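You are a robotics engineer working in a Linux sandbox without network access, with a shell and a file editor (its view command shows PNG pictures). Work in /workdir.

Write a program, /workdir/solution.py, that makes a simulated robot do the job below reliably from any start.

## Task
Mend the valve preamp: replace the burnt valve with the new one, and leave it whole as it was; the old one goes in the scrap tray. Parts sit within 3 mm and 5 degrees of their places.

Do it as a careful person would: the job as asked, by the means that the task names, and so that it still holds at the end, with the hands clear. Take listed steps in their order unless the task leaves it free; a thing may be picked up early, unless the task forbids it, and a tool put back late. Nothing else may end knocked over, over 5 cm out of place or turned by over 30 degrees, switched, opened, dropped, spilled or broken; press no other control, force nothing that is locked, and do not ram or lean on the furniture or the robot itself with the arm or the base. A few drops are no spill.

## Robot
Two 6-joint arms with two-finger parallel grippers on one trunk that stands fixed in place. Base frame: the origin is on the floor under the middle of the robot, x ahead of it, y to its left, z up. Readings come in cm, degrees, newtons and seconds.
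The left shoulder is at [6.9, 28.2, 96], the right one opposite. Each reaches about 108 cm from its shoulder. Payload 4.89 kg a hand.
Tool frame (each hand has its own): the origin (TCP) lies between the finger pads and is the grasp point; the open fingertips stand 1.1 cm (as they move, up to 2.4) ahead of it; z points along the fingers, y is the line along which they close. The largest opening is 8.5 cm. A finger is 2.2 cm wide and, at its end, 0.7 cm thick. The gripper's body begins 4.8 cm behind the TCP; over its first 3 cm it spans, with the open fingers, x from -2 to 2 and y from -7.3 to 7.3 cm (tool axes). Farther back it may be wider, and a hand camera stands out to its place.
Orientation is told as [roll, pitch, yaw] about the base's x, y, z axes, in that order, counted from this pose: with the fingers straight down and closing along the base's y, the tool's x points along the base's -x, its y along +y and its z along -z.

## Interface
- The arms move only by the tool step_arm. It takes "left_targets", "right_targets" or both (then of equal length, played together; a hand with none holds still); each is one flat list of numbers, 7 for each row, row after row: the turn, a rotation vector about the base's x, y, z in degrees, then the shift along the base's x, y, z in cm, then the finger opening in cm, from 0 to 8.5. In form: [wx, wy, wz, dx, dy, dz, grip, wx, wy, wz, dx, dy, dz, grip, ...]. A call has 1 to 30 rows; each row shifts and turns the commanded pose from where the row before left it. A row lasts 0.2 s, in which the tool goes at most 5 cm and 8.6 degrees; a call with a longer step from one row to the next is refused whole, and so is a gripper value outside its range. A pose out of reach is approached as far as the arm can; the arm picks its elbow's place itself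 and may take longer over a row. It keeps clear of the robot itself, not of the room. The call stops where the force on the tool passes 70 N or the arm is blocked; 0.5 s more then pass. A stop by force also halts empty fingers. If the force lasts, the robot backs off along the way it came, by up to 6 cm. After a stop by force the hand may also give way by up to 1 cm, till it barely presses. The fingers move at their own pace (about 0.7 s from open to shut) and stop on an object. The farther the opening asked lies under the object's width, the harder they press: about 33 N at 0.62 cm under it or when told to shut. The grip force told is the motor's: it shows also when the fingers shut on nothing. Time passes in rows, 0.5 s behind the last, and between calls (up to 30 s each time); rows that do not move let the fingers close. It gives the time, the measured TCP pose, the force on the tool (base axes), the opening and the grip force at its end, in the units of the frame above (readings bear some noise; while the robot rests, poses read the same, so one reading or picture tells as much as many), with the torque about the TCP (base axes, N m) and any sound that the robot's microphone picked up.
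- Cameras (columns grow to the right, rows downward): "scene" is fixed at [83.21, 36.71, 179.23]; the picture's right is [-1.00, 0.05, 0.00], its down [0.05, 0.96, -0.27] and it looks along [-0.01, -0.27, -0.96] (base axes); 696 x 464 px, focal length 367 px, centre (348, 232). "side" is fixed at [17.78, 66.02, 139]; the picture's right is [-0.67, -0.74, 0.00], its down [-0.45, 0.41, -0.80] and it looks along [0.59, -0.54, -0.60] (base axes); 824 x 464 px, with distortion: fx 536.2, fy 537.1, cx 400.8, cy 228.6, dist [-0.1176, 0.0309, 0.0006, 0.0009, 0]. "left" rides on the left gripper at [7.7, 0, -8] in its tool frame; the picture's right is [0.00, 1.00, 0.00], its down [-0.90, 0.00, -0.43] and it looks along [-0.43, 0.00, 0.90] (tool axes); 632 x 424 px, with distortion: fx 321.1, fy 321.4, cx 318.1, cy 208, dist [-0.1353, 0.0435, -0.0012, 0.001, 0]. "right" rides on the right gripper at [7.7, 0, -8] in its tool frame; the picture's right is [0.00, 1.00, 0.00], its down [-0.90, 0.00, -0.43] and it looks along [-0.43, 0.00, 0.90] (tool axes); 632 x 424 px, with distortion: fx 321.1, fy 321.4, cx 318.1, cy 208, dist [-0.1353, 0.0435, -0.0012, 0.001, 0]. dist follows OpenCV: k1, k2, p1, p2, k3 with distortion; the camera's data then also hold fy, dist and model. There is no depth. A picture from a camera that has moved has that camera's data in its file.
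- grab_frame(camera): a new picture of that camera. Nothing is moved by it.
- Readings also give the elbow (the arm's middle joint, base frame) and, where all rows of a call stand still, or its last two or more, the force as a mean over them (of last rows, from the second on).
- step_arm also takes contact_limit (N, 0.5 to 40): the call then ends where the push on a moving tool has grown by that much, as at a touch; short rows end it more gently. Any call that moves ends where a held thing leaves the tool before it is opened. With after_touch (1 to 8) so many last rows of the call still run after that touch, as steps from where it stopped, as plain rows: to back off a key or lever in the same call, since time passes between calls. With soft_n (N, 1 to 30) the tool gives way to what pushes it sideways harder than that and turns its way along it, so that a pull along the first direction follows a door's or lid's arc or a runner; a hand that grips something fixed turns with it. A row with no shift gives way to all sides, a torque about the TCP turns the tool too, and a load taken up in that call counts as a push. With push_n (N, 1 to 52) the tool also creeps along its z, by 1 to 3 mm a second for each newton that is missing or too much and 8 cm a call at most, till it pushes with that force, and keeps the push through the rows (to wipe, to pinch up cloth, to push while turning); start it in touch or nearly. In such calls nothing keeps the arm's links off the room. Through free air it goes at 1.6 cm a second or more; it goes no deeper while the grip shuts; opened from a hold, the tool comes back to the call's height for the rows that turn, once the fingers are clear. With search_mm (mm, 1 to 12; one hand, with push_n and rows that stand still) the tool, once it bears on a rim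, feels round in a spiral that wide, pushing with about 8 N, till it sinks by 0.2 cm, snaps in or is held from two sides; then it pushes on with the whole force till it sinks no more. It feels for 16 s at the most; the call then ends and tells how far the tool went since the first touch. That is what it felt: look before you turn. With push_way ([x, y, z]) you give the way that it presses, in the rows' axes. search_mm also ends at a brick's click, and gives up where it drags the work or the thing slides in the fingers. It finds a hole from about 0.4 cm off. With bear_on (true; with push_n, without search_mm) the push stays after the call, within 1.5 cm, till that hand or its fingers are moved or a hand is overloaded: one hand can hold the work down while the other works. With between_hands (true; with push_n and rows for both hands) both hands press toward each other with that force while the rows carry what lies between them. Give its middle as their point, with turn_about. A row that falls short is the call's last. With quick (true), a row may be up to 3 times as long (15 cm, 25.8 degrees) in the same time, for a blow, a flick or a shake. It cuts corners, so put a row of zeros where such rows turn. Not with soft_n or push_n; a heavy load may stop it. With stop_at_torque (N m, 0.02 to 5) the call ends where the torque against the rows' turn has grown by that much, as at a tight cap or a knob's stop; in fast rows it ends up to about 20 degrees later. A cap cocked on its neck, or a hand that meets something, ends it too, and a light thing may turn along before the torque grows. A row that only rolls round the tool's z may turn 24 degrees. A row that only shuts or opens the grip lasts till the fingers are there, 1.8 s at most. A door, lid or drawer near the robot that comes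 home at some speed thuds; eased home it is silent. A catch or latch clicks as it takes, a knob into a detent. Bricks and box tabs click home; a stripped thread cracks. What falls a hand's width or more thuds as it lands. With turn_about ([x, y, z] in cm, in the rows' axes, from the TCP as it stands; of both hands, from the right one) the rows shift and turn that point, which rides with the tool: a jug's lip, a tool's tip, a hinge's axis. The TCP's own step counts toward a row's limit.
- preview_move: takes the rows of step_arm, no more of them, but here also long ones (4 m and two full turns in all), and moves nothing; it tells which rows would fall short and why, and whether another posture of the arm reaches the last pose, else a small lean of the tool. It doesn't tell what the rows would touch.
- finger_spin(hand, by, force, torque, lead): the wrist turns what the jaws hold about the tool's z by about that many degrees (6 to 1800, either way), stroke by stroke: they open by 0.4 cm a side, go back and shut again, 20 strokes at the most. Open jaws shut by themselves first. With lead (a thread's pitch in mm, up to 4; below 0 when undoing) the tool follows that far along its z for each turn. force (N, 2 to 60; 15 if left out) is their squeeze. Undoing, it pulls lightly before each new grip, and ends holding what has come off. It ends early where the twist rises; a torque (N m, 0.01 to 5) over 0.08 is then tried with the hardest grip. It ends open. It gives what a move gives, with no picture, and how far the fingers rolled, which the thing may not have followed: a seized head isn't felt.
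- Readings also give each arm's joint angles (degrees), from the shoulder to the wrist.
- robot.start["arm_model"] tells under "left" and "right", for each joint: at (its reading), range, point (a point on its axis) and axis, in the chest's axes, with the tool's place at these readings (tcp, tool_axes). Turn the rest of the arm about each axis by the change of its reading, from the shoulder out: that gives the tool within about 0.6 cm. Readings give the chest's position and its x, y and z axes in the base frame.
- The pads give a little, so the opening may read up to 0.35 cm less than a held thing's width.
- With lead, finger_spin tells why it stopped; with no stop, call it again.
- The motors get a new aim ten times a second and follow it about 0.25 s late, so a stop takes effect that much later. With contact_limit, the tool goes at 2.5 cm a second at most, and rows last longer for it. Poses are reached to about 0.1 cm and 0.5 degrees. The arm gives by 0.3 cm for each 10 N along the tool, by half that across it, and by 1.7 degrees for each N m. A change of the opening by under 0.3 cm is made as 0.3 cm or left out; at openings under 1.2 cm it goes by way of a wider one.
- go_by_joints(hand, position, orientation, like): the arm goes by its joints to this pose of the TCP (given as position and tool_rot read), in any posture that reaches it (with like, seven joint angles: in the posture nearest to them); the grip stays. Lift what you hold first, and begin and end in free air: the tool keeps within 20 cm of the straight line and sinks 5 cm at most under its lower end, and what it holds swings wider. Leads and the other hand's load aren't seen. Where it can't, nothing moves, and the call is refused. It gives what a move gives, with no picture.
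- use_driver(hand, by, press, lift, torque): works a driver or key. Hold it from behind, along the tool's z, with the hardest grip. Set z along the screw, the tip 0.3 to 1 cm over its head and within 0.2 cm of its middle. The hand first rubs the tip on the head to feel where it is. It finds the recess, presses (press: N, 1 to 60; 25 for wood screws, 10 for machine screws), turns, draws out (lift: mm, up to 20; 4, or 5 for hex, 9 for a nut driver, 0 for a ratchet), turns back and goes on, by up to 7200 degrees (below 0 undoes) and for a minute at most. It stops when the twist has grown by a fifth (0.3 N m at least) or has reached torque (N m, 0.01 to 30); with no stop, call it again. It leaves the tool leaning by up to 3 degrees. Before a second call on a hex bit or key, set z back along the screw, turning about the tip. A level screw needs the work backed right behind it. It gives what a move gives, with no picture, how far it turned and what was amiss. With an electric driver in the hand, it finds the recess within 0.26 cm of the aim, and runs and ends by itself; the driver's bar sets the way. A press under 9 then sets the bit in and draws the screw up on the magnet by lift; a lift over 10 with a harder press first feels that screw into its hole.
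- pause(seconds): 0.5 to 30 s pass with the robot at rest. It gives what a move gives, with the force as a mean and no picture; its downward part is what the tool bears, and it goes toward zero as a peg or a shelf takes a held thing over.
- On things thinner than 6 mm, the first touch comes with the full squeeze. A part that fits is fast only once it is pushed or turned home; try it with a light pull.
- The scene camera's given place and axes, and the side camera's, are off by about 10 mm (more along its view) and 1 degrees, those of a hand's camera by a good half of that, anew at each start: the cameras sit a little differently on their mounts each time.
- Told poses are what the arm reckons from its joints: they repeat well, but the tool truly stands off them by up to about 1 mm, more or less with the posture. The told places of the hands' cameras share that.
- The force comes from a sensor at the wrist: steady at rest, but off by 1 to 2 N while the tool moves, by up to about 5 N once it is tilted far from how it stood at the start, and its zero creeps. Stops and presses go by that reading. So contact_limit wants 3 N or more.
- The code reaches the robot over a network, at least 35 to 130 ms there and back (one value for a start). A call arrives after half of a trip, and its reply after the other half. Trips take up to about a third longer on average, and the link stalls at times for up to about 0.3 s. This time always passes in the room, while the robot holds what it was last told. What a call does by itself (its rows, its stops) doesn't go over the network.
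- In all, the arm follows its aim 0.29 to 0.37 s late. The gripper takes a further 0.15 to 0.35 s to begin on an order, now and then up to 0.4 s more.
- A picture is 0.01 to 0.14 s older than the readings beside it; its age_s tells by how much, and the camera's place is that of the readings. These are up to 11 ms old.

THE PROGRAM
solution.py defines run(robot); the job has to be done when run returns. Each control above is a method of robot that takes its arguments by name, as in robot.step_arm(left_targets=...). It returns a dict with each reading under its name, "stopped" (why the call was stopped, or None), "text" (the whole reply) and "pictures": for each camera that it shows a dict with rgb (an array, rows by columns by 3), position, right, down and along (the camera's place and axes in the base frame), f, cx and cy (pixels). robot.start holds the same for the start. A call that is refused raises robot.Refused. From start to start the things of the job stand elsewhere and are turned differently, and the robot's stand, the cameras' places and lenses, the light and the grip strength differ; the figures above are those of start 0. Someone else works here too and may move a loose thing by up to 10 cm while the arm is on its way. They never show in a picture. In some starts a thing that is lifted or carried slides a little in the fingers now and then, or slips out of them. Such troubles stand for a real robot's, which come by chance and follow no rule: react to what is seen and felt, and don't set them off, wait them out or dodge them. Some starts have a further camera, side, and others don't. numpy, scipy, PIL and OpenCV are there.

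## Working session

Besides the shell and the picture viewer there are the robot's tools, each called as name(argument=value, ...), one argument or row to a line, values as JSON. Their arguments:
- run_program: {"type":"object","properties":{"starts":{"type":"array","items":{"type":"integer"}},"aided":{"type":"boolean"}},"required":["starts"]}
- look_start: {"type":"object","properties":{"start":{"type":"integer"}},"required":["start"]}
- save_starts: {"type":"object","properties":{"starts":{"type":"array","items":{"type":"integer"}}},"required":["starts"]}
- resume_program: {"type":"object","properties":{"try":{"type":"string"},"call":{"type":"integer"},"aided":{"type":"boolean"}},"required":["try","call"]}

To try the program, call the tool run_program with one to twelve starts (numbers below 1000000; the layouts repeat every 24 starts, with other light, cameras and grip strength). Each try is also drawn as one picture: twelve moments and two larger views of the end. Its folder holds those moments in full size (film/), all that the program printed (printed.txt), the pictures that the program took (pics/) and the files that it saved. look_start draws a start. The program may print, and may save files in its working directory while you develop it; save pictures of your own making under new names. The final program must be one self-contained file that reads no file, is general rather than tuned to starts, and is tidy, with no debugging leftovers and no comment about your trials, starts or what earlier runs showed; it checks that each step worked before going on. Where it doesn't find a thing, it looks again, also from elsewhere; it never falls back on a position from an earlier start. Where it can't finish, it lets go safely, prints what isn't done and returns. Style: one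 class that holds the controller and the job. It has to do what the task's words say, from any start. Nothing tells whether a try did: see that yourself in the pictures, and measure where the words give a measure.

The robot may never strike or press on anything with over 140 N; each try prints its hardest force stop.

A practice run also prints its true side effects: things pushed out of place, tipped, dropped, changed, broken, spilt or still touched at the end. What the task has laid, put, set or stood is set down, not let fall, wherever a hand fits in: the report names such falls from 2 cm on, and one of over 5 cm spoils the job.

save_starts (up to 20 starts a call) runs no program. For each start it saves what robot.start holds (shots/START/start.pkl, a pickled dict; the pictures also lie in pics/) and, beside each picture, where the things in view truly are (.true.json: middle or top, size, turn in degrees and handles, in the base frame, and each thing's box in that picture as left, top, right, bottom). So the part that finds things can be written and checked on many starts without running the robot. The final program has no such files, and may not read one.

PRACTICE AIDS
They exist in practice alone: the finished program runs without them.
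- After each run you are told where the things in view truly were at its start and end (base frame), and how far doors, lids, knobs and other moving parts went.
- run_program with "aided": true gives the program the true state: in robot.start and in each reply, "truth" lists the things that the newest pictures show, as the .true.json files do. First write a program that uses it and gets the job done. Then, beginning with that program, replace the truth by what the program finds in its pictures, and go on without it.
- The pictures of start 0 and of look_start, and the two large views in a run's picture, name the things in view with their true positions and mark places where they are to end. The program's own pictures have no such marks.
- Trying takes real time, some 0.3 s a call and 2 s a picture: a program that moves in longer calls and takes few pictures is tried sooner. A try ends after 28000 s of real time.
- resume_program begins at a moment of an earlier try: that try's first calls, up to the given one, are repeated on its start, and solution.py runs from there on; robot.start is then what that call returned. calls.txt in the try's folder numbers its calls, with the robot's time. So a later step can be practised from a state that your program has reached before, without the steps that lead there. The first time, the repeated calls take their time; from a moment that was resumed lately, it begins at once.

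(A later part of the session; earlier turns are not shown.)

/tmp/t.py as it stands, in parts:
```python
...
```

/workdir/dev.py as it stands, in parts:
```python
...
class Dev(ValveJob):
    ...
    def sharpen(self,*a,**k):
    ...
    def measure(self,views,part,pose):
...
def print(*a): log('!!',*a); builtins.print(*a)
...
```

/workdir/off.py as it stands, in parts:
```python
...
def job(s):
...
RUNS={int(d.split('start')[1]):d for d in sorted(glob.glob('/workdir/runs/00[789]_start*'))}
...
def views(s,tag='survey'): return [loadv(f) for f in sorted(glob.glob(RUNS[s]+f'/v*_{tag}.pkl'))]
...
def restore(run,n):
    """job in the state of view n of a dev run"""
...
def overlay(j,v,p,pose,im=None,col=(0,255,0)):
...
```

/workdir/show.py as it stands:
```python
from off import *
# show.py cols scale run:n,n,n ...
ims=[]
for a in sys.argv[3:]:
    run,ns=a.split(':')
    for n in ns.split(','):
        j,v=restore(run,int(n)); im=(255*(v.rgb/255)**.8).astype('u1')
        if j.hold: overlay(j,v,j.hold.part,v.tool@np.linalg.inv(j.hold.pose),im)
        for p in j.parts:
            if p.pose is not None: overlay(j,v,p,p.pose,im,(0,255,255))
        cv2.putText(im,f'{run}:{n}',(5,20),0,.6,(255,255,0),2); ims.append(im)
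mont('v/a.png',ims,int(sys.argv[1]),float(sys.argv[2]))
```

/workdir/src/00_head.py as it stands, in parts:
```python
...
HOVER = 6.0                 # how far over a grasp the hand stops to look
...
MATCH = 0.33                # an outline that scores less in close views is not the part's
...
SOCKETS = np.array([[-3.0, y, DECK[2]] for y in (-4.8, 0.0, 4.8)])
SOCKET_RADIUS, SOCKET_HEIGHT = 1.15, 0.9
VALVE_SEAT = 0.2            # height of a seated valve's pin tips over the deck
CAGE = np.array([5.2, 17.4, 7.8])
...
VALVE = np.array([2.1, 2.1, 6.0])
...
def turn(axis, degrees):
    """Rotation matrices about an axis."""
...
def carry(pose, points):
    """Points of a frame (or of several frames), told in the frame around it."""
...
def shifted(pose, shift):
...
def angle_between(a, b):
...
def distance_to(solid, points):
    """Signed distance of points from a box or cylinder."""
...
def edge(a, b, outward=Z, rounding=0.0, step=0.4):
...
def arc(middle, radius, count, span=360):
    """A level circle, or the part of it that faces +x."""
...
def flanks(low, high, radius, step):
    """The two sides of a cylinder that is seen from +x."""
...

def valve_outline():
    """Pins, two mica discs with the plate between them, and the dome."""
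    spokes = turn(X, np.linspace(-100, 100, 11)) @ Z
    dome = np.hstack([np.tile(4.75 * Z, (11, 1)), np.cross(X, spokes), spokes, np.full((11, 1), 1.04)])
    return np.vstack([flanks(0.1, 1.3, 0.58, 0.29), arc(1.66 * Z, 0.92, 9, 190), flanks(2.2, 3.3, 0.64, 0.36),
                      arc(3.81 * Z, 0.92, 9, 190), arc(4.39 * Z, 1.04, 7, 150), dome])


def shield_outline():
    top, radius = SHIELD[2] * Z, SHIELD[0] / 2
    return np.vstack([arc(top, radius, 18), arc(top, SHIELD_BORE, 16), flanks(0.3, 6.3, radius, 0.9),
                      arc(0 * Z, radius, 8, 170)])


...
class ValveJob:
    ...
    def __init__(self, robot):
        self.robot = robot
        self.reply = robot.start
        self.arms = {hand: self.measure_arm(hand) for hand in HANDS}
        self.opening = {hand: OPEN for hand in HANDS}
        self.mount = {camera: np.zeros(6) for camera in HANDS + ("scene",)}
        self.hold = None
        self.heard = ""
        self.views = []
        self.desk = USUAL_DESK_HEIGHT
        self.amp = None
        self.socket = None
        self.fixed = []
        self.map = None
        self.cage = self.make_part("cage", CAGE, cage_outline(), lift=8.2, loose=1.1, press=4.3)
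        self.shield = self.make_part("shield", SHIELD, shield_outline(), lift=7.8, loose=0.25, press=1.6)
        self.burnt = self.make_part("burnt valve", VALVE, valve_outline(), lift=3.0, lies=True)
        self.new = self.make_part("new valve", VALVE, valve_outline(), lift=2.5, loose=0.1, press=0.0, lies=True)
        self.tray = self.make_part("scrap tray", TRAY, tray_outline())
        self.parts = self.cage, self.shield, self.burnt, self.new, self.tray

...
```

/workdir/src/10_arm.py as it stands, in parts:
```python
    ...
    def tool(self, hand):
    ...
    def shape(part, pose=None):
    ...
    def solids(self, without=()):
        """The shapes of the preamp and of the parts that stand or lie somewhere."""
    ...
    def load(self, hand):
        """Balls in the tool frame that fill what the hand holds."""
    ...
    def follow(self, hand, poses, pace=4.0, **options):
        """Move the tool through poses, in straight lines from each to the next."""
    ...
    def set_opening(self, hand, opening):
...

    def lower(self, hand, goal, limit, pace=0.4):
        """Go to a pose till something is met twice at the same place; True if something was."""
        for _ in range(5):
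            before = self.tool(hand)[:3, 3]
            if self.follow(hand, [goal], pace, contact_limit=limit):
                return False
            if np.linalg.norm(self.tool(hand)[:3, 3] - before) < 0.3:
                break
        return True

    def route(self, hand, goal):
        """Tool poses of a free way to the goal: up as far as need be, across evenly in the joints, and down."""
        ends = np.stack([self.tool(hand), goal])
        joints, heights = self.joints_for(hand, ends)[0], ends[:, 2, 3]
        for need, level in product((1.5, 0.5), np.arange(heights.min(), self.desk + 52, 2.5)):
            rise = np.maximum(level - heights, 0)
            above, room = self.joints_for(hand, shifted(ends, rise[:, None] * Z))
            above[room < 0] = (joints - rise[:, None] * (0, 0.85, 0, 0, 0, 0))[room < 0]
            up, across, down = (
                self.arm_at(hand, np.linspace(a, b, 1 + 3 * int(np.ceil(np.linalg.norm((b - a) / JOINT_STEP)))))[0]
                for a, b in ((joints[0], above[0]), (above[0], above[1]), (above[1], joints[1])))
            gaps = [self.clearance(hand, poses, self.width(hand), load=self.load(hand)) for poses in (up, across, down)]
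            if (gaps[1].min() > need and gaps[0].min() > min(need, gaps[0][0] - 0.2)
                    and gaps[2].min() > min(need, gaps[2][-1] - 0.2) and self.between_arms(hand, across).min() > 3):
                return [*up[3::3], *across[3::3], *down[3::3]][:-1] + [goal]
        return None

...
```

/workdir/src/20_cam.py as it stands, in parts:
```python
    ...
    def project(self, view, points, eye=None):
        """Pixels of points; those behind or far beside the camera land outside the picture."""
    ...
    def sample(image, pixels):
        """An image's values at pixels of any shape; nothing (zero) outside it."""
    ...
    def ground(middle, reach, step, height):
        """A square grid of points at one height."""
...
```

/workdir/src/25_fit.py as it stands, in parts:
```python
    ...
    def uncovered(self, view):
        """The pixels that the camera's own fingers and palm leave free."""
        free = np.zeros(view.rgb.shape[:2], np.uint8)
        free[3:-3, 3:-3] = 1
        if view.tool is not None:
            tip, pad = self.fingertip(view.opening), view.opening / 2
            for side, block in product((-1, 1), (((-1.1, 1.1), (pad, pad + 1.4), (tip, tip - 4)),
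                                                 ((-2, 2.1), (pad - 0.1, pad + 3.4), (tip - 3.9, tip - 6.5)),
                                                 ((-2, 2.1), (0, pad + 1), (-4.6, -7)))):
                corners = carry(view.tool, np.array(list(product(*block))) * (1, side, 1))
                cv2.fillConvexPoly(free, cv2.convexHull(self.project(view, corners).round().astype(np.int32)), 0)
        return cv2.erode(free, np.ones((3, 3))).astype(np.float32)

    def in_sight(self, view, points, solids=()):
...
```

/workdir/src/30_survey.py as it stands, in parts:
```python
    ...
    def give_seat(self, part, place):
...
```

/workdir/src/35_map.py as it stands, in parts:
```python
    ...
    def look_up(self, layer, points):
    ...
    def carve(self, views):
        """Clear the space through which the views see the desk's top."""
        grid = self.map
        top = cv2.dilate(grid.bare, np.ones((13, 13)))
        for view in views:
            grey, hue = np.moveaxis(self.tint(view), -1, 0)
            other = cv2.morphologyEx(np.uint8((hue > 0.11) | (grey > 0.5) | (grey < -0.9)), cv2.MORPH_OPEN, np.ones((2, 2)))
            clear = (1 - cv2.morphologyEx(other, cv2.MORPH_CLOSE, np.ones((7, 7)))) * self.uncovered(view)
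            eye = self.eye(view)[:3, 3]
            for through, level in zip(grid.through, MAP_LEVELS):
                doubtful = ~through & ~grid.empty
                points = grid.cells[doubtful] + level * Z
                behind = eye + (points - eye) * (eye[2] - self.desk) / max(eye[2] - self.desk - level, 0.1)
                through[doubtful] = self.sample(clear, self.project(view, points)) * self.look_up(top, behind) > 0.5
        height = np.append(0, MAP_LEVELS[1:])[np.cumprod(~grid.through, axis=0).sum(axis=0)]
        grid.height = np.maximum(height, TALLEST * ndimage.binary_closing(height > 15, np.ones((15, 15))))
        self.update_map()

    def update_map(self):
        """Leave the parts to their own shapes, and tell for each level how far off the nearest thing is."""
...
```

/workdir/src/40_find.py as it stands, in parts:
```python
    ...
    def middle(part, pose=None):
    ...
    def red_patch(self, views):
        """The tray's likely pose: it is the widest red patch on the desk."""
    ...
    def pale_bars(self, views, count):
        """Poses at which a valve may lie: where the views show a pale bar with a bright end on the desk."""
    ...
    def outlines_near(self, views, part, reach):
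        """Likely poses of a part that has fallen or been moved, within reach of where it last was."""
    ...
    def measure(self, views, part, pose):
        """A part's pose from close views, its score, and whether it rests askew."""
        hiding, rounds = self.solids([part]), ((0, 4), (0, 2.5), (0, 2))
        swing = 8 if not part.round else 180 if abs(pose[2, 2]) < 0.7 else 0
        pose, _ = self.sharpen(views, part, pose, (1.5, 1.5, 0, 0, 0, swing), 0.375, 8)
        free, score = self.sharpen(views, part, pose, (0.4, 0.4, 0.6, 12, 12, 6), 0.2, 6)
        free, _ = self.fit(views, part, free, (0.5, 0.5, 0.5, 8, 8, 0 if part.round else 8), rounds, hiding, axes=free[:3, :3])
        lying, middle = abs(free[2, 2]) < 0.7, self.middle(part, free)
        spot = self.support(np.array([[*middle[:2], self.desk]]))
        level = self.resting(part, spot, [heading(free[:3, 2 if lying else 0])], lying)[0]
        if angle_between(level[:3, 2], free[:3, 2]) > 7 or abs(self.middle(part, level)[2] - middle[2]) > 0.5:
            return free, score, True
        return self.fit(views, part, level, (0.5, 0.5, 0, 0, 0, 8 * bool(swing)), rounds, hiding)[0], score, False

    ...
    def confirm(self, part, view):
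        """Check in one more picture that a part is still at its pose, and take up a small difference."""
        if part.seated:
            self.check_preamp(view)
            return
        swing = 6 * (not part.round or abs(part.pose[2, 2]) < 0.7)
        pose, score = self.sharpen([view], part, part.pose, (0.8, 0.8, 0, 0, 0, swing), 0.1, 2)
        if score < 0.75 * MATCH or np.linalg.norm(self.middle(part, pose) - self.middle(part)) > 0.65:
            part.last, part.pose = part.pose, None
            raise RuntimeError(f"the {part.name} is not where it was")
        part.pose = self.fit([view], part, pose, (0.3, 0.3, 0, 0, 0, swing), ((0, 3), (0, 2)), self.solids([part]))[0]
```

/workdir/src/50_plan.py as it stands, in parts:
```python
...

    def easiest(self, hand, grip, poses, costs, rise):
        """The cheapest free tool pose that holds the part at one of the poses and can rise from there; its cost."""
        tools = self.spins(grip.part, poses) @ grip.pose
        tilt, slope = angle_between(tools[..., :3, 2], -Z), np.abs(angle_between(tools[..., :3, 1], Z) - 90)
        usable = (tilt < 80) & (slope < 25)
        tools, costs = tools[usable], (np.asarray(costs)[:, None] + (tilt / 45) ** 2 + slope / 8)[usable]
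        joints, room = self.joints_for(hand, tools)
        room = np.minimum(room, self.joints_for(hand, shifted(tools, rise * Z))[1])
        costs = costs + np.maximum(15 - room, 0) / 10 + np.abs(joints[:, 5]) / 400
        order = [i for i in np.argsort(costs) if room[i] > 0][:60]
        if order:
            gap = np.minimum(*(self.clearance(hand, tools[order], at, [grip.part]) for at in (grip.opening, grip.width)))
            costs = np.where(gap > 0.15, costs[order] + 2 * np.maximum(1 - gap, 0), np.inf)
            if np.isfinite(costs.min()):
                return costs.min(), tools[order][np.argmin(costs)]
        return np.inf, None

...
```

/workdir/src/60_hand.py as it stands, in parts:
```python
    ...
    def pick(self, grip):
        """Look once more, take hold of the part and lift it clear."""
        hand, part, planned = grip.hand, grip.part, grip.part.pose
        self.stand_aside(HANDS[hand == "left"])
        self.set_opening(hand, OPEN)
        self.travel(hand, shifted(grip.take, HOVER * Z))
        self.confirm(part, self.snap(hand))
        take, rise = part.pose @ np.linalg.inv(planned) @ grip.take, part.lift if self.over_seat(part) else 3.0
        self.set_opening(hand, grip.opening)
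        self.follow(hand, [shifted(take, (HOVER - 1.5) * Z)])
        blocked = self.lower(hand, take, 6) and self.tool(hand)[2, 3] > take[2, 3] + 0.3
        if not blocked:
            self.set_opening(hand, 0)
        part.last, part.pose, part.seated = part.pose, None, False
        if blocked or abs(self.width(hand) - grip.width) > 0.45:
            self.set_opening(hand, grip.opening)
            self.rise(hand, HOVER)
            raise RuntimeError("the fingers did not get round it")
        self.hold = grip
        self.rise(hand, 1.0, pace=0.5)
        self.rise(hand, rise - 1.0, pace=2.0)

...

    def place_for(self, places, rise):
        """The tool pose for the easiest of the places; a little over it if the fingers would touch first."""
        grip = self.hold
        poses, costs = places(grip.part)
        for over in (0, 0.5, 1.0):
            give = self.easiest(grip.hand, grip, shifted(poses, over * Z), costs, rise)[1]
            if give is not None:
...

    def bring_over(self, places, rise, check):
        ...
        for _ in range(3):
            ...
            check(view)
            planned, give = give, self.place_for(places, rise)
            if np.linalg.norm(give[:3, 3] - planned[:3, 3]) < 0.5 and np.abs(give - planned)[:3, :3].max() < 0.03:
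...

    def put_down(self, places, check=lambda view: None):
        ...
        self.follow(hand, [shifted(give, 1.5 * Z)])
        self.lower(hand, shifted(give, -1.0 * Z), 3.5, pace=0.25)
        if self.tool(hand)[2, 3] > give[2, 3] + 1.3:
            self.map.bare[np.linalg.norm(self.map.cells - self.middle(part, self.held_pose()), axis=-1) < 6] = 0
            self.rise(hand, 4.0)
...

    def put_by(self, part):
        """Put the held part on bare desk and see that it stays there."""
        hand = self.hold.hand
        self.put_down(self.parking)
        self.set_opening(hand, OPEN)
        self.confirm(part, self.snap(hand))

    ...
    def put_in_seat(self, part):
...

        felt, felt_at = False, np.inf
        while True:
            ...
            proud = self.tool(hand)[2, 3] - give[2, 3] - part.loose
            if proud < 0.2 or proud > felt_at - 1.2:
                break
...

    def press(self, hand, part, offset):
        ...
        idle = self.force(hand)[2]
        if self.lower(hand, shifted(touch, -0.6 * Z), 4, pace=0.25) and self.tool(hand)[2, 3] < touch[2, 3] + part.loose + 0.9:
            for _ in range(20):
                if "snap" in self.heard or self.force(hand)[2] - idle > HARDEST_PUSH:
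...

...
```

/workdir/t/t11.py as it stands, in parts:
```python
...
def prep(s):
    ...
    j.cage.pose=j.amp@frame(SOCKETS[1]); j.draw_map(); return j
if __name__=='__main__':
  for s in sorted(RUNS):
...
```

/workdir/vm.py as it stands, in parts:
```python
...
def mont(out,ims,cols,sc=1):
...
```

```bash
cd /workdir; python3 - <<'E'
p='src/40_find.py'; s=open(p).read()
s=s.replace('''        pose, score = self.sharpen([view], part, part.pose, (0.8, 0.8, 0, 0, 0, swing), 0.1, 2)
        if score < 0.75 * MATCH or np.linalg.norm(self.middle(part, pose) - self.middle(part)) > 0.65:
''','''        pose, score = self.sharpen([view], part, part.pose, (1.5, 1.5, 0, 0, 0, swing), 0.12, 2)
        if score < 0.85 * MATCH:
''')
open(p,'w').write(s)

p='src/50_plan.py'; s=open(p).read()
s=s.replace('''    def easiest(self, hand, grip, poses, costs, rise):
        """The cheapest free tool pose that holds the part at one of the poses and can rise from there; its cost."""''','''    def easiest(self, hand, grip, poses, costs, rise, like=None):
        """The cheapest free tool pose that holds the part at one of the poses and can rise from there; its cost.

        With like, a tool pose that was chosen before, that one is kept if it still serves."""''')
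s=s.replace('''        order = [i for i in np.argsort(costs) if room''','''        if like is not None:
            costs += 5 * np.abs(tools - like).max(axis=(1, 2))
        order = [i for i in np.argsort(costs) if room''')
open(p,'w').write(s)

p='src/10_arm.py'; s=open(p).read()
a=s.index("    def lower("); b=s.index("    def route(")
s=s[:a]+'''    def lower(self, hand, height, limit):
        """Go straight down to a height, or till something is met twice at the same place; the height reached."""
        for _ in range(6):
            before = self.tool(hand)
            if self.follow(hand, [shifted(before, (height - before[2, 3]) * Z)], 0.25, contact_limit=limit):
                break
            if before[2, 3] - self.tool(hand)[2, 3] < 0.08:
                break
        return self.tool(hand)[2, 3]

'''+s[b:]
open(p,'w').write(s)

p='src/60_hand.py'; s=open(p).read()
s=s.replace('''        self.set_opening(hand, grip.opening)
        self.follow(hand, [shifted(take, (HOVER - 1.5) * Z)])
        blocked = self.lower(hand, take, 6) and self.tool(hand)[2, 3] > take[2, 3] + 0.3
        if not blocked:
''','''        if np.linalg.norm(take[:3, 3] - grip.take[:3, 3]) > 0.6:
            raise RuntimeError("it has moved")
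        self.set_opening(hand, grip.opening)
        self.follow(hand, [shifted(take, (HOVER - 1.5) * Z)])
        blocked = self.lower(hand, take[2, 3], 6) > take[2, 3] + 0.3
        if not blocked:
            self.follow(hand, [take])
''')
s=s.replace("    def place_for(self, places, rise):","    def place_for(self, places, rise, like=None):").replace("shifted(poses, over * Z), costs, rise)[1]","shifted(poses, over * Z), costs, rise, like)[1]").replace("planned, give = give, self.place_for(places, rise)","planned, give = give, self.place_for(places, rise, give)")
s=s.replace('''        self.lower(hand, shifted(give, -1.0 * Z), 3.5, pace=0.25)
        if self.tool(hand)[2, 3] > give[2, 3] + 1.3:
''','''        if self.lower(hand, give[2, 3] - 1.0, 3.5) > give[2, 3] + 1.3:
''')
a=s.index("        felt, felt_at = False"); b=s.index("            if proud < 0.2 or")
s=s[:a]+'''        rest, felt, felt_at = give[2, 3] + part.loose, False, np.inf
        if part is self.new:
            # The pins go in by only half a centimetre, so the socket's rim is touched first, for its height.
            beside = shifted(give, 0.55 * give[:3, 1])
            self.follow(hand, [shifted(beside, 1.6 * Z)])
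            rest = self.lower(hand, rest - 0.5, 4) - SOCKET_DEPTH
            self.follow(hand, [shifted(at, (rest + 1.0 - give[2, 3]) * Z) for at in (beside, give)])
        while True:
            proud = self.lower(hand, rest - 0.7, 5) - rest
'''+s[b:]
s=s.replace('''        if self.lower(hand, shifted(touch, -0.6 * Z), 4, pace=0.25) and self.tool(hand)[2, 3] < touch[2, 3] + part.loose + 0.9:
''','''        if -0.5 < self.lower(hand, touch[2, 3] - 0.7, 4) - touch[2, 3] < part.loose + 0.9:
''')
s=s.replace('''                hand = self.hold.hand
                self.lower(hand, shifted(self.tool(hand), (self.desk - self.tool(hand)[2, 3]) * Z), 3.5)
''','''                self.lower(self.hold.hand, self.desk, 3.5)
''')
open(p,'w').write(s)
p='src/00_head.py'; s=open(p).read()
s=s.replace("VALVE_SEAT = 0.2 ","SOCKET_DEPTH = 0.55         # how far the pins drop in before they have to be pushed\nVALVE_SEAT = 0.2 ")
open(p,'w').write(s)
E
cat src/*.py dev.py > solution.py
```

```text
(no output)
```

run_program(
  starts=[22,3],
  aided=true,
)

```text
start 22: the program ran to its end; ended at 1205 s after 579 calls; force stops 0; side effects: none; picture: runs/016_start22/film.png
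truly, at the start (base frame, cm): clear valve middle [82.0, 18.8, 79.0], turned -90.0 degrees; clear valve middle [82.0, 14.0, 79.0], turned -90.0 degrees; new valve middle [86.1, -7.7, 72.0], turned 178.0 degrees; valve shield middle [82.0, 18.8, 79.1], turned -90.0 degrees; valve shield middle [82.0, 14.0, 79.1], turned -90.0 degrees; valve shield middle [82.0, 9.2, 79.1], turned -90.0 degrees; valve cage middle [82.0, 14.0, 79.7], turned -90.0 degrees; burnt valve middle [82.0, 9.2, 79.0], turned -90.0 degrees; scrap tray top [77.0, -7.5, 71.4], turned -90.0 degrees; leaflet middle [81.3, 48.6, 80.4], turned -70.0 degrees
truly, at the end (base frame, cm): clear valve middle [82.0, 18.8, 79.0], turned -90.0 degrees; clear valve middle [82.0, 14.0, 79.0], turned -90.0 degrees; new valve middle [86.1, -7.7, 72.0], turned 178.0 degrees; valve shield middle [82.0, 18.8, 79.1], turned -90.0 degrees; valve shield middle [82.0, 14.0, 79.1], turned -90.0 degrees; valve shield middle [72.1, 32.5, 74.3], turned -60.0 degrees; valve cage middle [72.1, 16.4, 74.9], turned -90.0 degrees; burnt valve middle [76.9, -7.6, 72.4], turned -30.0 degrees; scrap tray top [77.0, -7.5, 71.4], turned -90.0 degrees; leaflet middle [81.3, 48.6, 80.4], turned -70.0 degrees
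truly, parts that move: test button slides from 0 (shut) to 2 (open) mm: -0 at the start, -0 to -0 on the way, -0 at the end
burnt valve: the burnt valve is not where it was
burnt valve: the burnt valve was not found
burnt valve: the burnt valve was not found
burnt valve: the burnt valve was not found
burnt valve: the burnt valve was not found
burnt valve: the burnt valve was not found
Stopped, because the burnt valve could not be moved to its place. Not done: put the burnt valve in the scrap tray; plug in the new valve; put the shield back; put the cage back.

start 3: the program ran to its end; ended at 1084 s after 555 calls; force stops 0; side effects: none; picture: runs/016_start3/film.png
truly, at the start (base frame, cm): clear valve middle [82.0, 13.8, 79.0], turned -90.0 degrees; clear valve middle [82.0, 9.0, 79.0], turned -90.0 degrees; new valve middle [96.0, -6.3, 72.0], turned 134.0 degrees; valve shield middle [82.0, 13.8, 79.1], turned -90.0 degrees; valve shield middle [82.0, 9.0, 79.1], turned -90.0 degrees; valve shield middle [82.0, 4.2, 79.1], turned -90.0 degrees; valve cage middle [82.0, 9.0, 79.7], turned -90.0 degrees; burnt valve middle [82.0, 4.2, 79.0], turned -90.0 degrees; scrap tray top [77.0, -12.5, 71.4], turned -90.0 degrees; scrap tray middle [77.0, -12.5, 72.3], turned -90.0 degrees
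truly, at the end (base frame, cm): clear valve middle [82.0, 13.8, 79.0], turned -90.0 degrees; clear valve middle [82.0, 9.0, 79.0], turned -90.0 degrees; new valve middle [96.0, -6.3, 72.0], turned 134.0 degrees; valve shield middle [82.0, 13.8, 79.1], turned -90.0 degrees; valve shield middle [82.0, 9.0, 79.1], turned -90.0 degrees; valve shield middle [73.0, 28.5, 74.3], turned -45.0 degrees; valve cage middle [72.1, 12.3, 74.9], turned -90.0 degrees; burnt valve middle [77.1, -12.8, 72.4], turned -15.0 degrees; scrap tray top [77.0, -12.5, 71.4], turned -90.0 degrees; leaflet middle [82.1, 46.8, 80.4], turned -67.0 degrees
truly, parts that move: test button slides from 0 (shut) to 2 (open) mm: -0 at the start, -0 to -0 on the way, -0 at the end
burnt valve: the burnt valve is not where it was
burnt valve: the burnt valve was not found
burnt valve: the burnt valve was not found
burnt valve: the burnt valve was not found
burnt valve: the burnt valve was not found
burnt valve: the burnt valve was not found
Stopped, because the burnt valve could not be moved to its place. Not done: put the burnt valve in the scrap tray; plug in the new valve; put the shield back; put the cage back.
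```

```bash
cd /workdir; for s in 22 3; do grep -E "confirm burnt|measure burnt|hold burnt" runs/016_start$s/log.txt | head -7| cut -c1-150; done; cp -r runs/016_start3 runs/016b_start3; ./py show.py 3 0.8 016_start22:23,25,27 016_start3:23,25,27; rm -r runs/016b_start3
```

```text
   confirm burnt valve v21  [0.16 0.03 0.  ] err [0.04 0.   0.01] tilt 0/0
   hold burnt valve v22 0.28 0.33  err [-0.07  0.02  0.02] tilt 90/91
   confirm burnt valve v23 0.26 None err [-0.04  0.1   0.06] tilt 90/90
   measure burnt valve v27 0.21 True [78.96 -4.36 71.95] err [ 2.06  3.24 -0.45] tilt 104/90
   measure burnt valve v29 0.13 True [78.87  5.37 78.54] err [ 1.97 12.97  6.14] tilt 13/90
   measure burnt valve v31 0.26 False [79.96 -3.31 72.46] err [3.06 4.29 0.06] tilt 90/90
   measure burnt valve v36 0.25 True [ 75.03 -10.54  72.02] err [-1.87 -2.94 -0.38] tilt 103/90
   confirm burnt valve v21  [0.07 0.01 0.  ] err [-0.03 -0.    0.03] tilt 0/0
   hold burnt valve v22 0.19 0.27  err [ 0.08 -0.07  0.07] tilt 90/90
   hold burnt valve v23 0.13 0.17  err [ 0.05 -0.05  0.12] tilt 90/90
   confirm burnt valve v24 0.22 None err [-0.    0.04  0.08] tilt 90/90
   measure burnt valve v28 0.22 True [80.03 -8.15 72.2 ] err [ 2.93  4.65 -0.2 ] tilt 81/90
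   measure burnt valve v30 0.18 False [ 73.31 -16.7   72.48] err [-3.79 -3.9   0.08] tilt 90/90
   measure burnt valve v32 0.25 False [75.05 -8.36 72.48] err [-2.05  4.44  0.08] tilt 90/90
```

View /workdir/v/a.png

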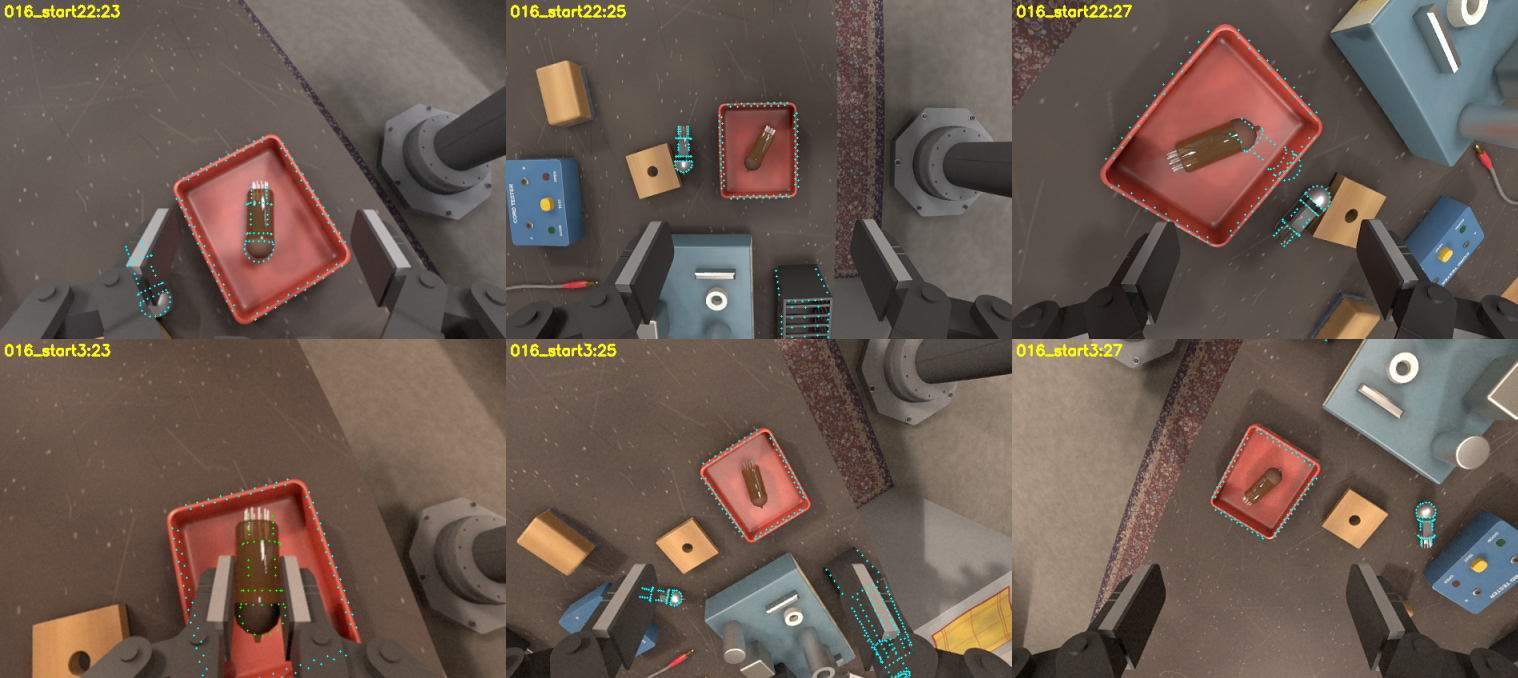

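```bash
cd /workdir; python3 - <<'E'
p='src/00_head.py'; s=open(p).read()
a=s.index("def valve_outline"); b=s.index("def shield_outline")
s=s[:a]+'''def dome():
    spokes = turn(X, np.linspace(-100, 100, 11)) @ Z
    return np.hstack([np.tile(4.75 * Z, (11, 1)), np.cross(X, spokes), spokes, np.full((11, 1), 1.04)])


def clear_valve_outline():
    """Pins, two mica discs with the plate between them, and the dome."""
    return np.vstack([flanks(0.1, 1.3, 0.58, 0.29), arc(1.66 * Z, 0.92, 9, 190), flanks(2.2, 3.3, 0.64, 0.36),
                      arc(3.81 * Z, 0.92, 9, 190), arc(4.39 * Z, 1.04, 7, 150), dome()])


def burnt_valve_outline():
    """Pins, and glass too dark to see through."""
    pins = [edge((0.4, y, 0.05), (0.4, y, 0.6), step=0.18) for y in (-0.45, -0.15, 0.15, 0.45)]
    return np.vstack(pins + [arc(0.7 * Z, 1.0, 7, 170), flanks(0.9, 4.4, 1.04, 0.45), dome()])


'''+s[b:]
s=s.replace('"burnt valve", VALVE, valve_outline()','"burnt valve", VALVE, burnt_valve_outline()').replace('"new valve", VALVE, valve_outline()','"new valve", VALVE, clear_valve_outline()')
open(p,'w').write(s)
E
cat > t/t16.py <<'E'
from off import *
ims=[]
for run,n0 in (('016_start22',23),('016_start3',24)):
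    j,v=restore(run,n0); P=j.burnt; true=P.pose
    print(j.sharpen([v],P,true,(1.5,1.5,0,0,0,6),.12,2)[1])
    V=[restore(run,n0+k)[1] for k in (1,2,3)]; P.last=true; P.pose=None
    for p,sc in j.outlines_near(V,P,12): print('  %.2f'%sc,j.middle(P,p)-j.middle(P,true),angle_between(p[:3,2],true[:3,2]).round())
    V=[restore(run,n0+k)[1] for k in (4,5)]; p,sc,ask=j.measure(V,P,true); print(' close %.2f'%sc,j.middle(P,p)-j.middle(P,true),ask)
    for v in V:
        im=overlay(j,v,P,p); x,y=j.project(v,j.middle(P,p)); ims.append(cv2.getRectSubPix(im,(160,160),(round(x)+.5,round(y)+.5)))
mont('v/a.png',ims,4,2)
E
./py t/t16.py
```

```text
0.5600262880325317
  0.51 [ 0.   -0.15  0.  ] 2.0
  0.35 [-3.65  2.8   0.  ] 26.0
  0.34 [ 3.65 -2.15  0.  ] 163.0
 close 0.47 [ 0.  -0.1  0. ] False
0.5743848085403442
  0.48 [-0.  0.  0.] 3.0
  0.40 [3.65 3.15 0.  ] 21.0
  0.36 [ 3.65 -2.5   0.  ] 171.0
 close 0.46 [ 0.18 -0.   -0.58] True
```

View /workdir/v/a.png

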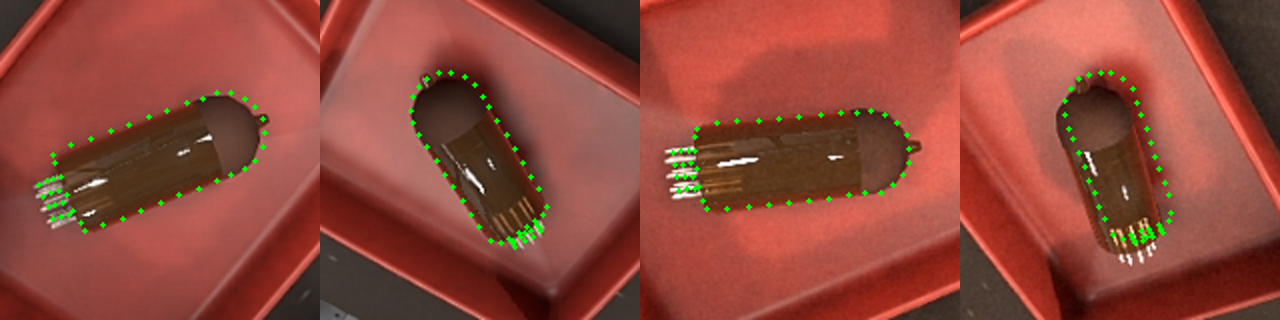

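```bash
cd /workdir; python3 - <<'E'
p='src/00_head.py'; s=open(p).read()
s=s.replace("flanks(0.9, 4.4, 1.04, 0.45), dome()])","flanks(0.9, 4.4, 1.01, 0.45), arc(4.39 * Z, 1.02, 5, 140), dome()])")
open(p,'w').write(s)
p='src/40_find.py'; s=open(p).read()
s=s.replace("self.sharpen(views, part, pose, (0.4, 0.4, 0.6, 12, 12, 6), 0.2, 6)","self.sharpen(views, part, shifted(pose, 0.4 * Z), (0.4, 0.4, 0.61, 12, 12, 6), 0.2, 6)")
open(p,'w').write(s)
E
./py t/t16.py | grep close; cat src/*.py dev.py > solution.py
```

```text
 close 0.44 [-0.05 -0.24  0.  ] False
 close 0.43 [ 0.   -0.09  0.  ] False
```

run_program(
  starts=[22,3],
  aided=true,
)

```text
start 22: the program ran to its end; ended at 410 s after 224 calls; force stops 0; side effects: none; picture: runs/017_start22/film.png
truly, at the start (base frame, cm): clear valve middle [82.0, 18.8, 79.0], turned -90.0 degrees; clear valve middle [82.0, 14.0, 79.0], turned -90.0 degrees; new valve middle [86.1, -7.7, 72.0], turned 178.0 degrees; valve shield middle [82.0, 18.8, 79.1], turned -90.0 degrees; valve shield middle [82.0, 14.0, 79.1], turned -90.0 degrees; valve shield middle [82.0, 9.2, 79.1], turned -90.0 degrees; valve cage middle [82.0, 14.0, 79.7], turned -90.0 degrees; burnt valve middle [82.0, 9.2, 79.0], turned -90.0 degrees; scrap tray top [77.0, -7.5, 71.4], turned -90.0 degrees; leaflet middle [81.3, 48.6, 80.4], turned -70.0 degrees
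truly, at the end (base frame, cm): clear valve middle [82.0, 18.8, 79.0], turned -90.0 degrees; clear valve middle [82.0, 14.0, 79.0], turned -90.0 degrees; new valve middle [86.1, -7.7, 72.0], turned 178.0 degrees; valve shield middle [82.0, 18.8, 79.1], turned -90.0 degrees; valve shield middle [82.0, 14.0, 79.1], turned -90.0 degrees; valve shield middle [72.2, 32.5, 74.3], turned -60.0 degrees; valve cage middle [72.1, 17.2, 74.9], turned -90.0 degrees; burnt valve middle [76.9, -7.6, 72.4], turned -30.0 degrees; scrap tray top [77.0, -7.5, 71.4], turned -90.0 degrees; leaflet middle [81.3, 48.6, 80.4], turned -70.0 degrees
truly, parts that move: test button slides from 0 (shut) to 2 (open) mm: -0 at the start, -0 to -0 on the way, -0 at the end; ctrl key slides from 0 (shut) to 2 (open) mm: -0 at the start, -0 to -0 on the way, -0 at the end
new valve: no hand can get at it
new valve: no hand can get at it
new valve: the fingers did not get round it
new valve: the fingers did not get round it
new valve: the fingers did not get round it
new valve: no hand can get at it
Stopped, because the new valve could not be moved to its place. Not done: plug in the new valve; put the shield back; put the cage back.

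start 3: the program ran to its end; ended at 381 s after 202 calls; force stops 0; side effects: none; picture: runs/017_start3/film.png
truly, at the start (base frame, cm): clear valve middle [82.0, 13.8, 79.0], turned -90.0 degrees; clear valve middle [82.0, 9.0, 79.0], turned -90.0 degrees; new valve middle [96.0, -6.3, 72.0], turned 134.0 degrees; valve shield middle [82.0, 13.8, 79.1], turned -90.0 degrees; valve shield middle [82.0, 9.0, 79.1], turned -90.0 degrees; valve shield middle [82.0, 4.2, 79.1], turned -90.0 degrees; valve cage middle [82.0, 9.0, 79.7], turned -90.0 degrees; burnt valve middle [82.0, 4.2, 79.0], turned -90.0 degrees; scrap tray top [77.0, -12.5, 71.4], turned -90.0 degrees; scrap tray middle [77.0, -12.5, 72.3], turned -90.0 degrees
truly, at the end (base frame, cm): clear valve middle [82.0, 13.8, 79.0], turned -90.0 degrees; clear valve middle [82.0, 9.0, 79.0], turned -90.0 degrees; new valve middle [96.0, -6.3, 72.0], turned 134.0 degrees; valve shield middle [82.0, 13.8, 79.1], turned -90.0 degrees; valve shield middle [82.0, 9.0, 79.1], turned -90.0 degrees; valve shield middle [75.0, 26.8, 74.3], turned -42.0 degrees; valve cage middle [72.1, 12.3, 74.9], turned -90.0 degrees; burnt valve middle [77.0, -12.6, 72.4], turned -30.0 degrees; scrap tray top [77.0, -12.5, 71.4], turned -90.0 degrees; leaflet middle [82.1, 46.8, 80.4], turned -67.0 degrees
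truly, parts that move: test button slides from 0 (shut) to 2 (open) mm: -0 at the start, -0 to -0 on the way, -0 at the end; ctrl key slides from 0 (shut) to 2 (open) mm: -0 at the start, -0 to -0 on the way, -0 at the end; shift key slides from 0 (shut) to 2 (open) mm: -0 at the start, -0 to -0 on the way, -0 at the end
shield: it slipped out of the fingers
new valve: no hand can get at it
new valve: no hand can get at it
new valve: no hand can get at it
new valve: no hand can get at it
new valve: no hand can get at it
new valve: no hand can get at it
Stopped, because the new valve could not be moved to its place. Not done: plug in the new valve; put the shield back; put the cage back.
```

```bash
cd /workdir; awk '/grip shield/{f=1} f' runs/017_start3/log.txt | cut -c1-170 | head -24;  awk '/grip new/{f=1} f' runs/017_start22/log.txt | cut -c1-170 | head -22; cat > mapv.py <<'E'
from off import *
ims=[]
for run in sys.argv[1:]:
    d=glob.glob(f'runs/{run}*')[0]; M=pickle.load(open(d+'/map.pkl','rb')); j,v=restore(run,len(glob.glob(d+'/v*.pkl'))-1)
    j.map=types.SimpleNamespace(cells=M['corner'][None,None])
    H=M['height'].astype('f4'); h=cv2.applyColorMap((np.sqrt(H/22)*255).clip(0,255).astype('u1'),cv2.COLORMAP_TURBO)[...,::-1].copy()
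    h[M['bare']&(H==0)]=150
    g=carry(j.amp,j.ground((0,-8),32,.1,0))[120:560]; o=j.look_up(h,g)
    for p in j.parts:
        q=p.pose if p.pose is not None else p.last
        if q is not None: o[np.abs(distance_to(j.shape(p,q),g+(j.middle(p,q)[2]-j.desk)*Z))<.07]=255
    ims.append(o[::-1,::-1])
mont('v/a.png',ims,min(len(ims),2),1)
E
./py mapv.py 017_start22 017_start3
```

```text
 grip shield #73 left tilt 0 cam down open 4.5 cost 0.0 at [82.05  4.2  81.44] 0.4s
   amp v18 0.87 [ 0.13 -0.01  0.  ] -0.06
   confirm shield v18  [ 0.12 -0.01  0.  ] err [ 0.17 -0.01 -0.01] tilt 0/0
      #79 t168 l [82.11, 4.16, 81.4] [0.2, 0.0, -45.0] F [-0.1, -0.1, 0.4] w 4.52 6 
      #81 t171 l [82.16, 4.13, 81.43] [-0.3, 0.3, -45.0] F [-1.7, -1.7, 0.4] w 2.88 
      #82 t172 l [82.23, 4.22, 82.43] [-0.3, 0.3, -45.0] F [0.0, -0.1, -1.0] w 2.88  heard: pop
      #84 t179 l [74.03, 28.52, 88.62] [0.2, -0.2, 0.0] F [0.0, -0.1, -0.7] w 0.0 the held thing left the tool; the commanded pose is now the  heard: thud
!! shield: it slipped out of the fingers
 find shield #84
   measure shield v22 0.52 False [75.17 26.79 74.29] err [ 0.17 -0.01 -0.01] tilt 0/0
 grip burnt valve #99 left tilt 45 cam down open 3.7 cost 0.2 at [80.99  3.01 80.67] 0.6s
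   amp v24 0.57 [-0.03  0.22  0.  ] 0.11
   confirm burnt valve v24  [-0.02  0.21  0.  ] err [ 0.15  0.2  -0.01] tilt 0/0
      #106 t218 l [80.96, 3.21, 80.66] [0.2, -45.1, 45.0] F [0.5, 1.9, -0.8] w 3.72 6 
      #108 t221 l [80.95, 3.21, 80.67] [-0.4, -44.8, 45.4] F [0.6, 1.7, -0.7] w 2.08 
      #109 t222 l [80.98, 3.22, 81.66] [-0.4, -44.8, 45.4] F [0.5, 1.4, -1.5] w 2.08  heard: pop
   hold burnt valve v25 0.43 0.43  err [ 0.1  -0.04 -0.18] tilt 90/90
   confirm scrap tray v25 0.52 [ 0.06 -0.11  0.  ] err [ 0.04 -0.06 -0.01] tilt 0/0
   give [ 77.89 -11.12  74.12] tilt 45
      #116 t235 l [77.89, -11.13, 73.95] [1.1, 45.0, 60.7] F [-0.6, -1.0, 0.8] w 2.08 3.5 TOUCH
      #117 t236 l [77.89, -11.13, 73.95] [1.2, 45.0, 60.8] F [-0.4, -1.2, 0.8] w 2.08 3.5 TOUCH
   confirm burnt valve v26 0.53 [ 0.01 -0.11  0.  ] err [ 0.05 -0.07  0.04] tilt 90/90
 grip new valve #122 None 0.2s
 grip new valve #122 None 0.2s
 grip new valve #118 None 0.3s
 grip new valve #118 None 0.3s
!! new valve: no hand can get at it
 find new valve #118
   measure new valve v28 0.43 False [86.08 -7.75 72.05] err [-0.02 -0.05  0.05] tilt 90/90
 grip new valve #136 None 0.3s
 grip new valve #136 None 0.3s
!! new valve: no hand can get at it
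 find new valve #136
   measure new valve v33 0.44 False [86.07 -7.74 72.05] err [-0.03 -0.04  0.05] tilt 90/90
 grip new valve #151 None 0.3s
 grip new valve #151 right tilt 90 cam up open 7.6 cost 3.0 at [86.08 -7.75 73.13] 0.3s
   confirm new valve v35 0.53 [ 0.03 -0.1   0.  ] err [-0.   -0.15  0.05] tilt 90/90
      #157 t296 r [86.1, -7.81, 73.83] [0.4, 0.5, -2.0] F [-0.9, -0.8, 1.7] w 7.62 6 TOUCH
      #158 t298 r [86.12, -7.78, 73.81] [0.4, 0.4, -1.8] F [0.3, -0.3, 3.0] w 7.62 6 TOUCH
!! new valve: the fingers did not get round it
 find new valve #159
   measure new valve v39 0.43 False [86.11 -7.74 72.05] err [ 0.01 -0.04  0.05] tilt 90/90
 grip new valve #174 None 0.3s
 grip new valve #174 right tilt 90 cam up open 7.6 cost 3.0 at [86.12 -7.74 73.13] 0.4s
   confirm new valve v41 0.54 [ 0.02 -0.07  0.  ] err [ 0.03 -0.11  0.05] tilt 90/90
      #181 t336 r [86.18, -7.76, 73.84] [0.5, 0.6, -1.6] F [-1.1, -0.5, 2.2] w 7.62 6 TOUCH
```

View /workdir/v/a.png

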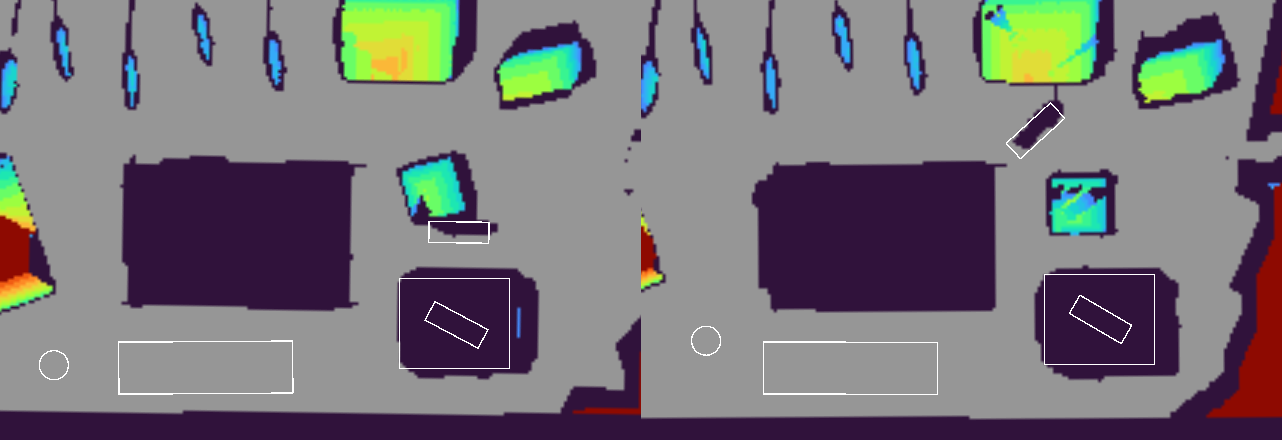

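```bash
cd /workdir; python3 - <<'E'
p='src/35_map.py'; s=open(p).read()
s=s.replace('''                through[doubtful] = self.sample(clear, self.project(view, points)) * self.look_up(top, behind) > 0.5
''','''                seen = self.sample(clear, self.project(view, points)) * self.look_up(top, behind) > 0.5
                seen[seen] = self.in_sight(view, behind[seen], self.solids())
                through[doubtful] = seen
''')
s=s.replace('''            clear = (1 - cv2.morphologyEx(other, cv2.MORPH_CLOSE, np.ones((7, 7)))) * self.uncovered(view)
''','''            clear = 1 - cv2.morphologyEx(np.float32(other), cv2.MORPH_CLOSE, np.ones((7, 7)))
''')
open(p,'w').write(s)
p='src/25_fit.py'; s=open(p).read()
s=s.replace('''        """The pixels that the camera's own fingers and palm leave free."""
        free =''','''        """The pixels that the camera's own fingers and palm leave free."""
        free =''')
open(p,'w').write(s)
E
cat > t/bench.py <<'E'
from off import *
from t.t11 import prep
from multiprocessing import Pool
def build(s):
    j=prep(s); j.tray.pose=j.red_patch(j.views)[0][0]; j.update_map()
    V=views(s,'valve') if s not in(32,36,39) else []
    p=j.pale_bars(j.views,3)[0][0]; j.new.pose,sc,j.new.askew=j.measure(V or j.views,j.new,p)
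    j.map.through[:]=False; j.carve(j.views+V); j.views=V; j.robot=None; j.reply=None
    pickle.dump(vars(j),open(f't/b{s%24}.pkl','wb'))
def load(l):
    j=job(l); r=j.robot; fresh={p.name:p for p in j.parts}; vars(j).update(pickle.load(open(f't/b{l}.pkl','rb'))); j.robot=r; j.reply=r.start
    for p in j.parts:
        for k,v in vars(fresh[p.name]).items():
            if k not in('pose','askew'): setattr(p,k,v)
    j.give_seat(j.cage,SOCKETS[1]); return j
def mapim(j,ctr,r=11,st=.1):
    H=j.map.height.astype('f4'); h=cv2.applyColorMap((np.sqrt(H/22)*255).clip(0,255).astype('u1'),cv2.COLORMAP_TURBO)[...,::-1].copy(); h[H==0]=150
    g=j.ground(ctr,r,st,j.desk); o=j.look_up(h,g)
    for so in j.solids(): o[np.abs(distance_to(so,g+1.05*Z))<.06]=255
    o[np.linalg.norm(g-carry(j.new.pose,5*Z),axis=-1)<1.15]=(255,0,0)
    return o[::-1,::-1].copy()
if __name__=='__main__':
    Pool(2).map(build,sorted(RUNS)); ims=[]
    for l in range(24):
        j=load(l); o=mapim(j,j.middle(j.new)); cv2.putText(o,f'{l} x{j.middle(j.new)[0]:.0f}',(3,14),0,.5,(0,0,0),2); ims.append(o)
    mont('v/a.png',ims,6,1)
E
time ./py t/bench.py
```

```text
multiprocessing.pool.RemoteTraceback: 
"""
Traceback (most recent call last):
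  File "/workdir/t/bench.py", line 8, in build
    j.map.through[:]=False; j.carve(j.views+V); j.views=V; j.robot=None; j.reply=None
                            ~~~~~~~^^^^^^^^^^^
  File "sol", line 856, in carve
  File "sol", line 590, in in_sight
  File "sol", line 513, in sample
cv2.error: OpenCV(4.12.0) /io/opencv/modules/imgproc/src/imgwarp.cpp:1703: error: (-215:Assertion failed) !_map1.empty() in function 'remap'

"""

The above exception was the direct cause of the following exception:

Traceback (most recent call last):
  File "/workdir/t/bench.py", line 23, in <module>
    Pool(2).map(build,sorted(RUNS)); ims=[]
    ~~~~~~~~~~~^^^^^^^^^^^^^^^^^^^^
cv2.error: OpenCV(4.12.0) /io/opencv/modules/imgproc/src/imgwarp.cpp:1703: error: (-215:Assertion failed) !_map1.empty() in function 'remap'


real	0m29.862s
user	0m55.350s
sys	0m0.912s
```

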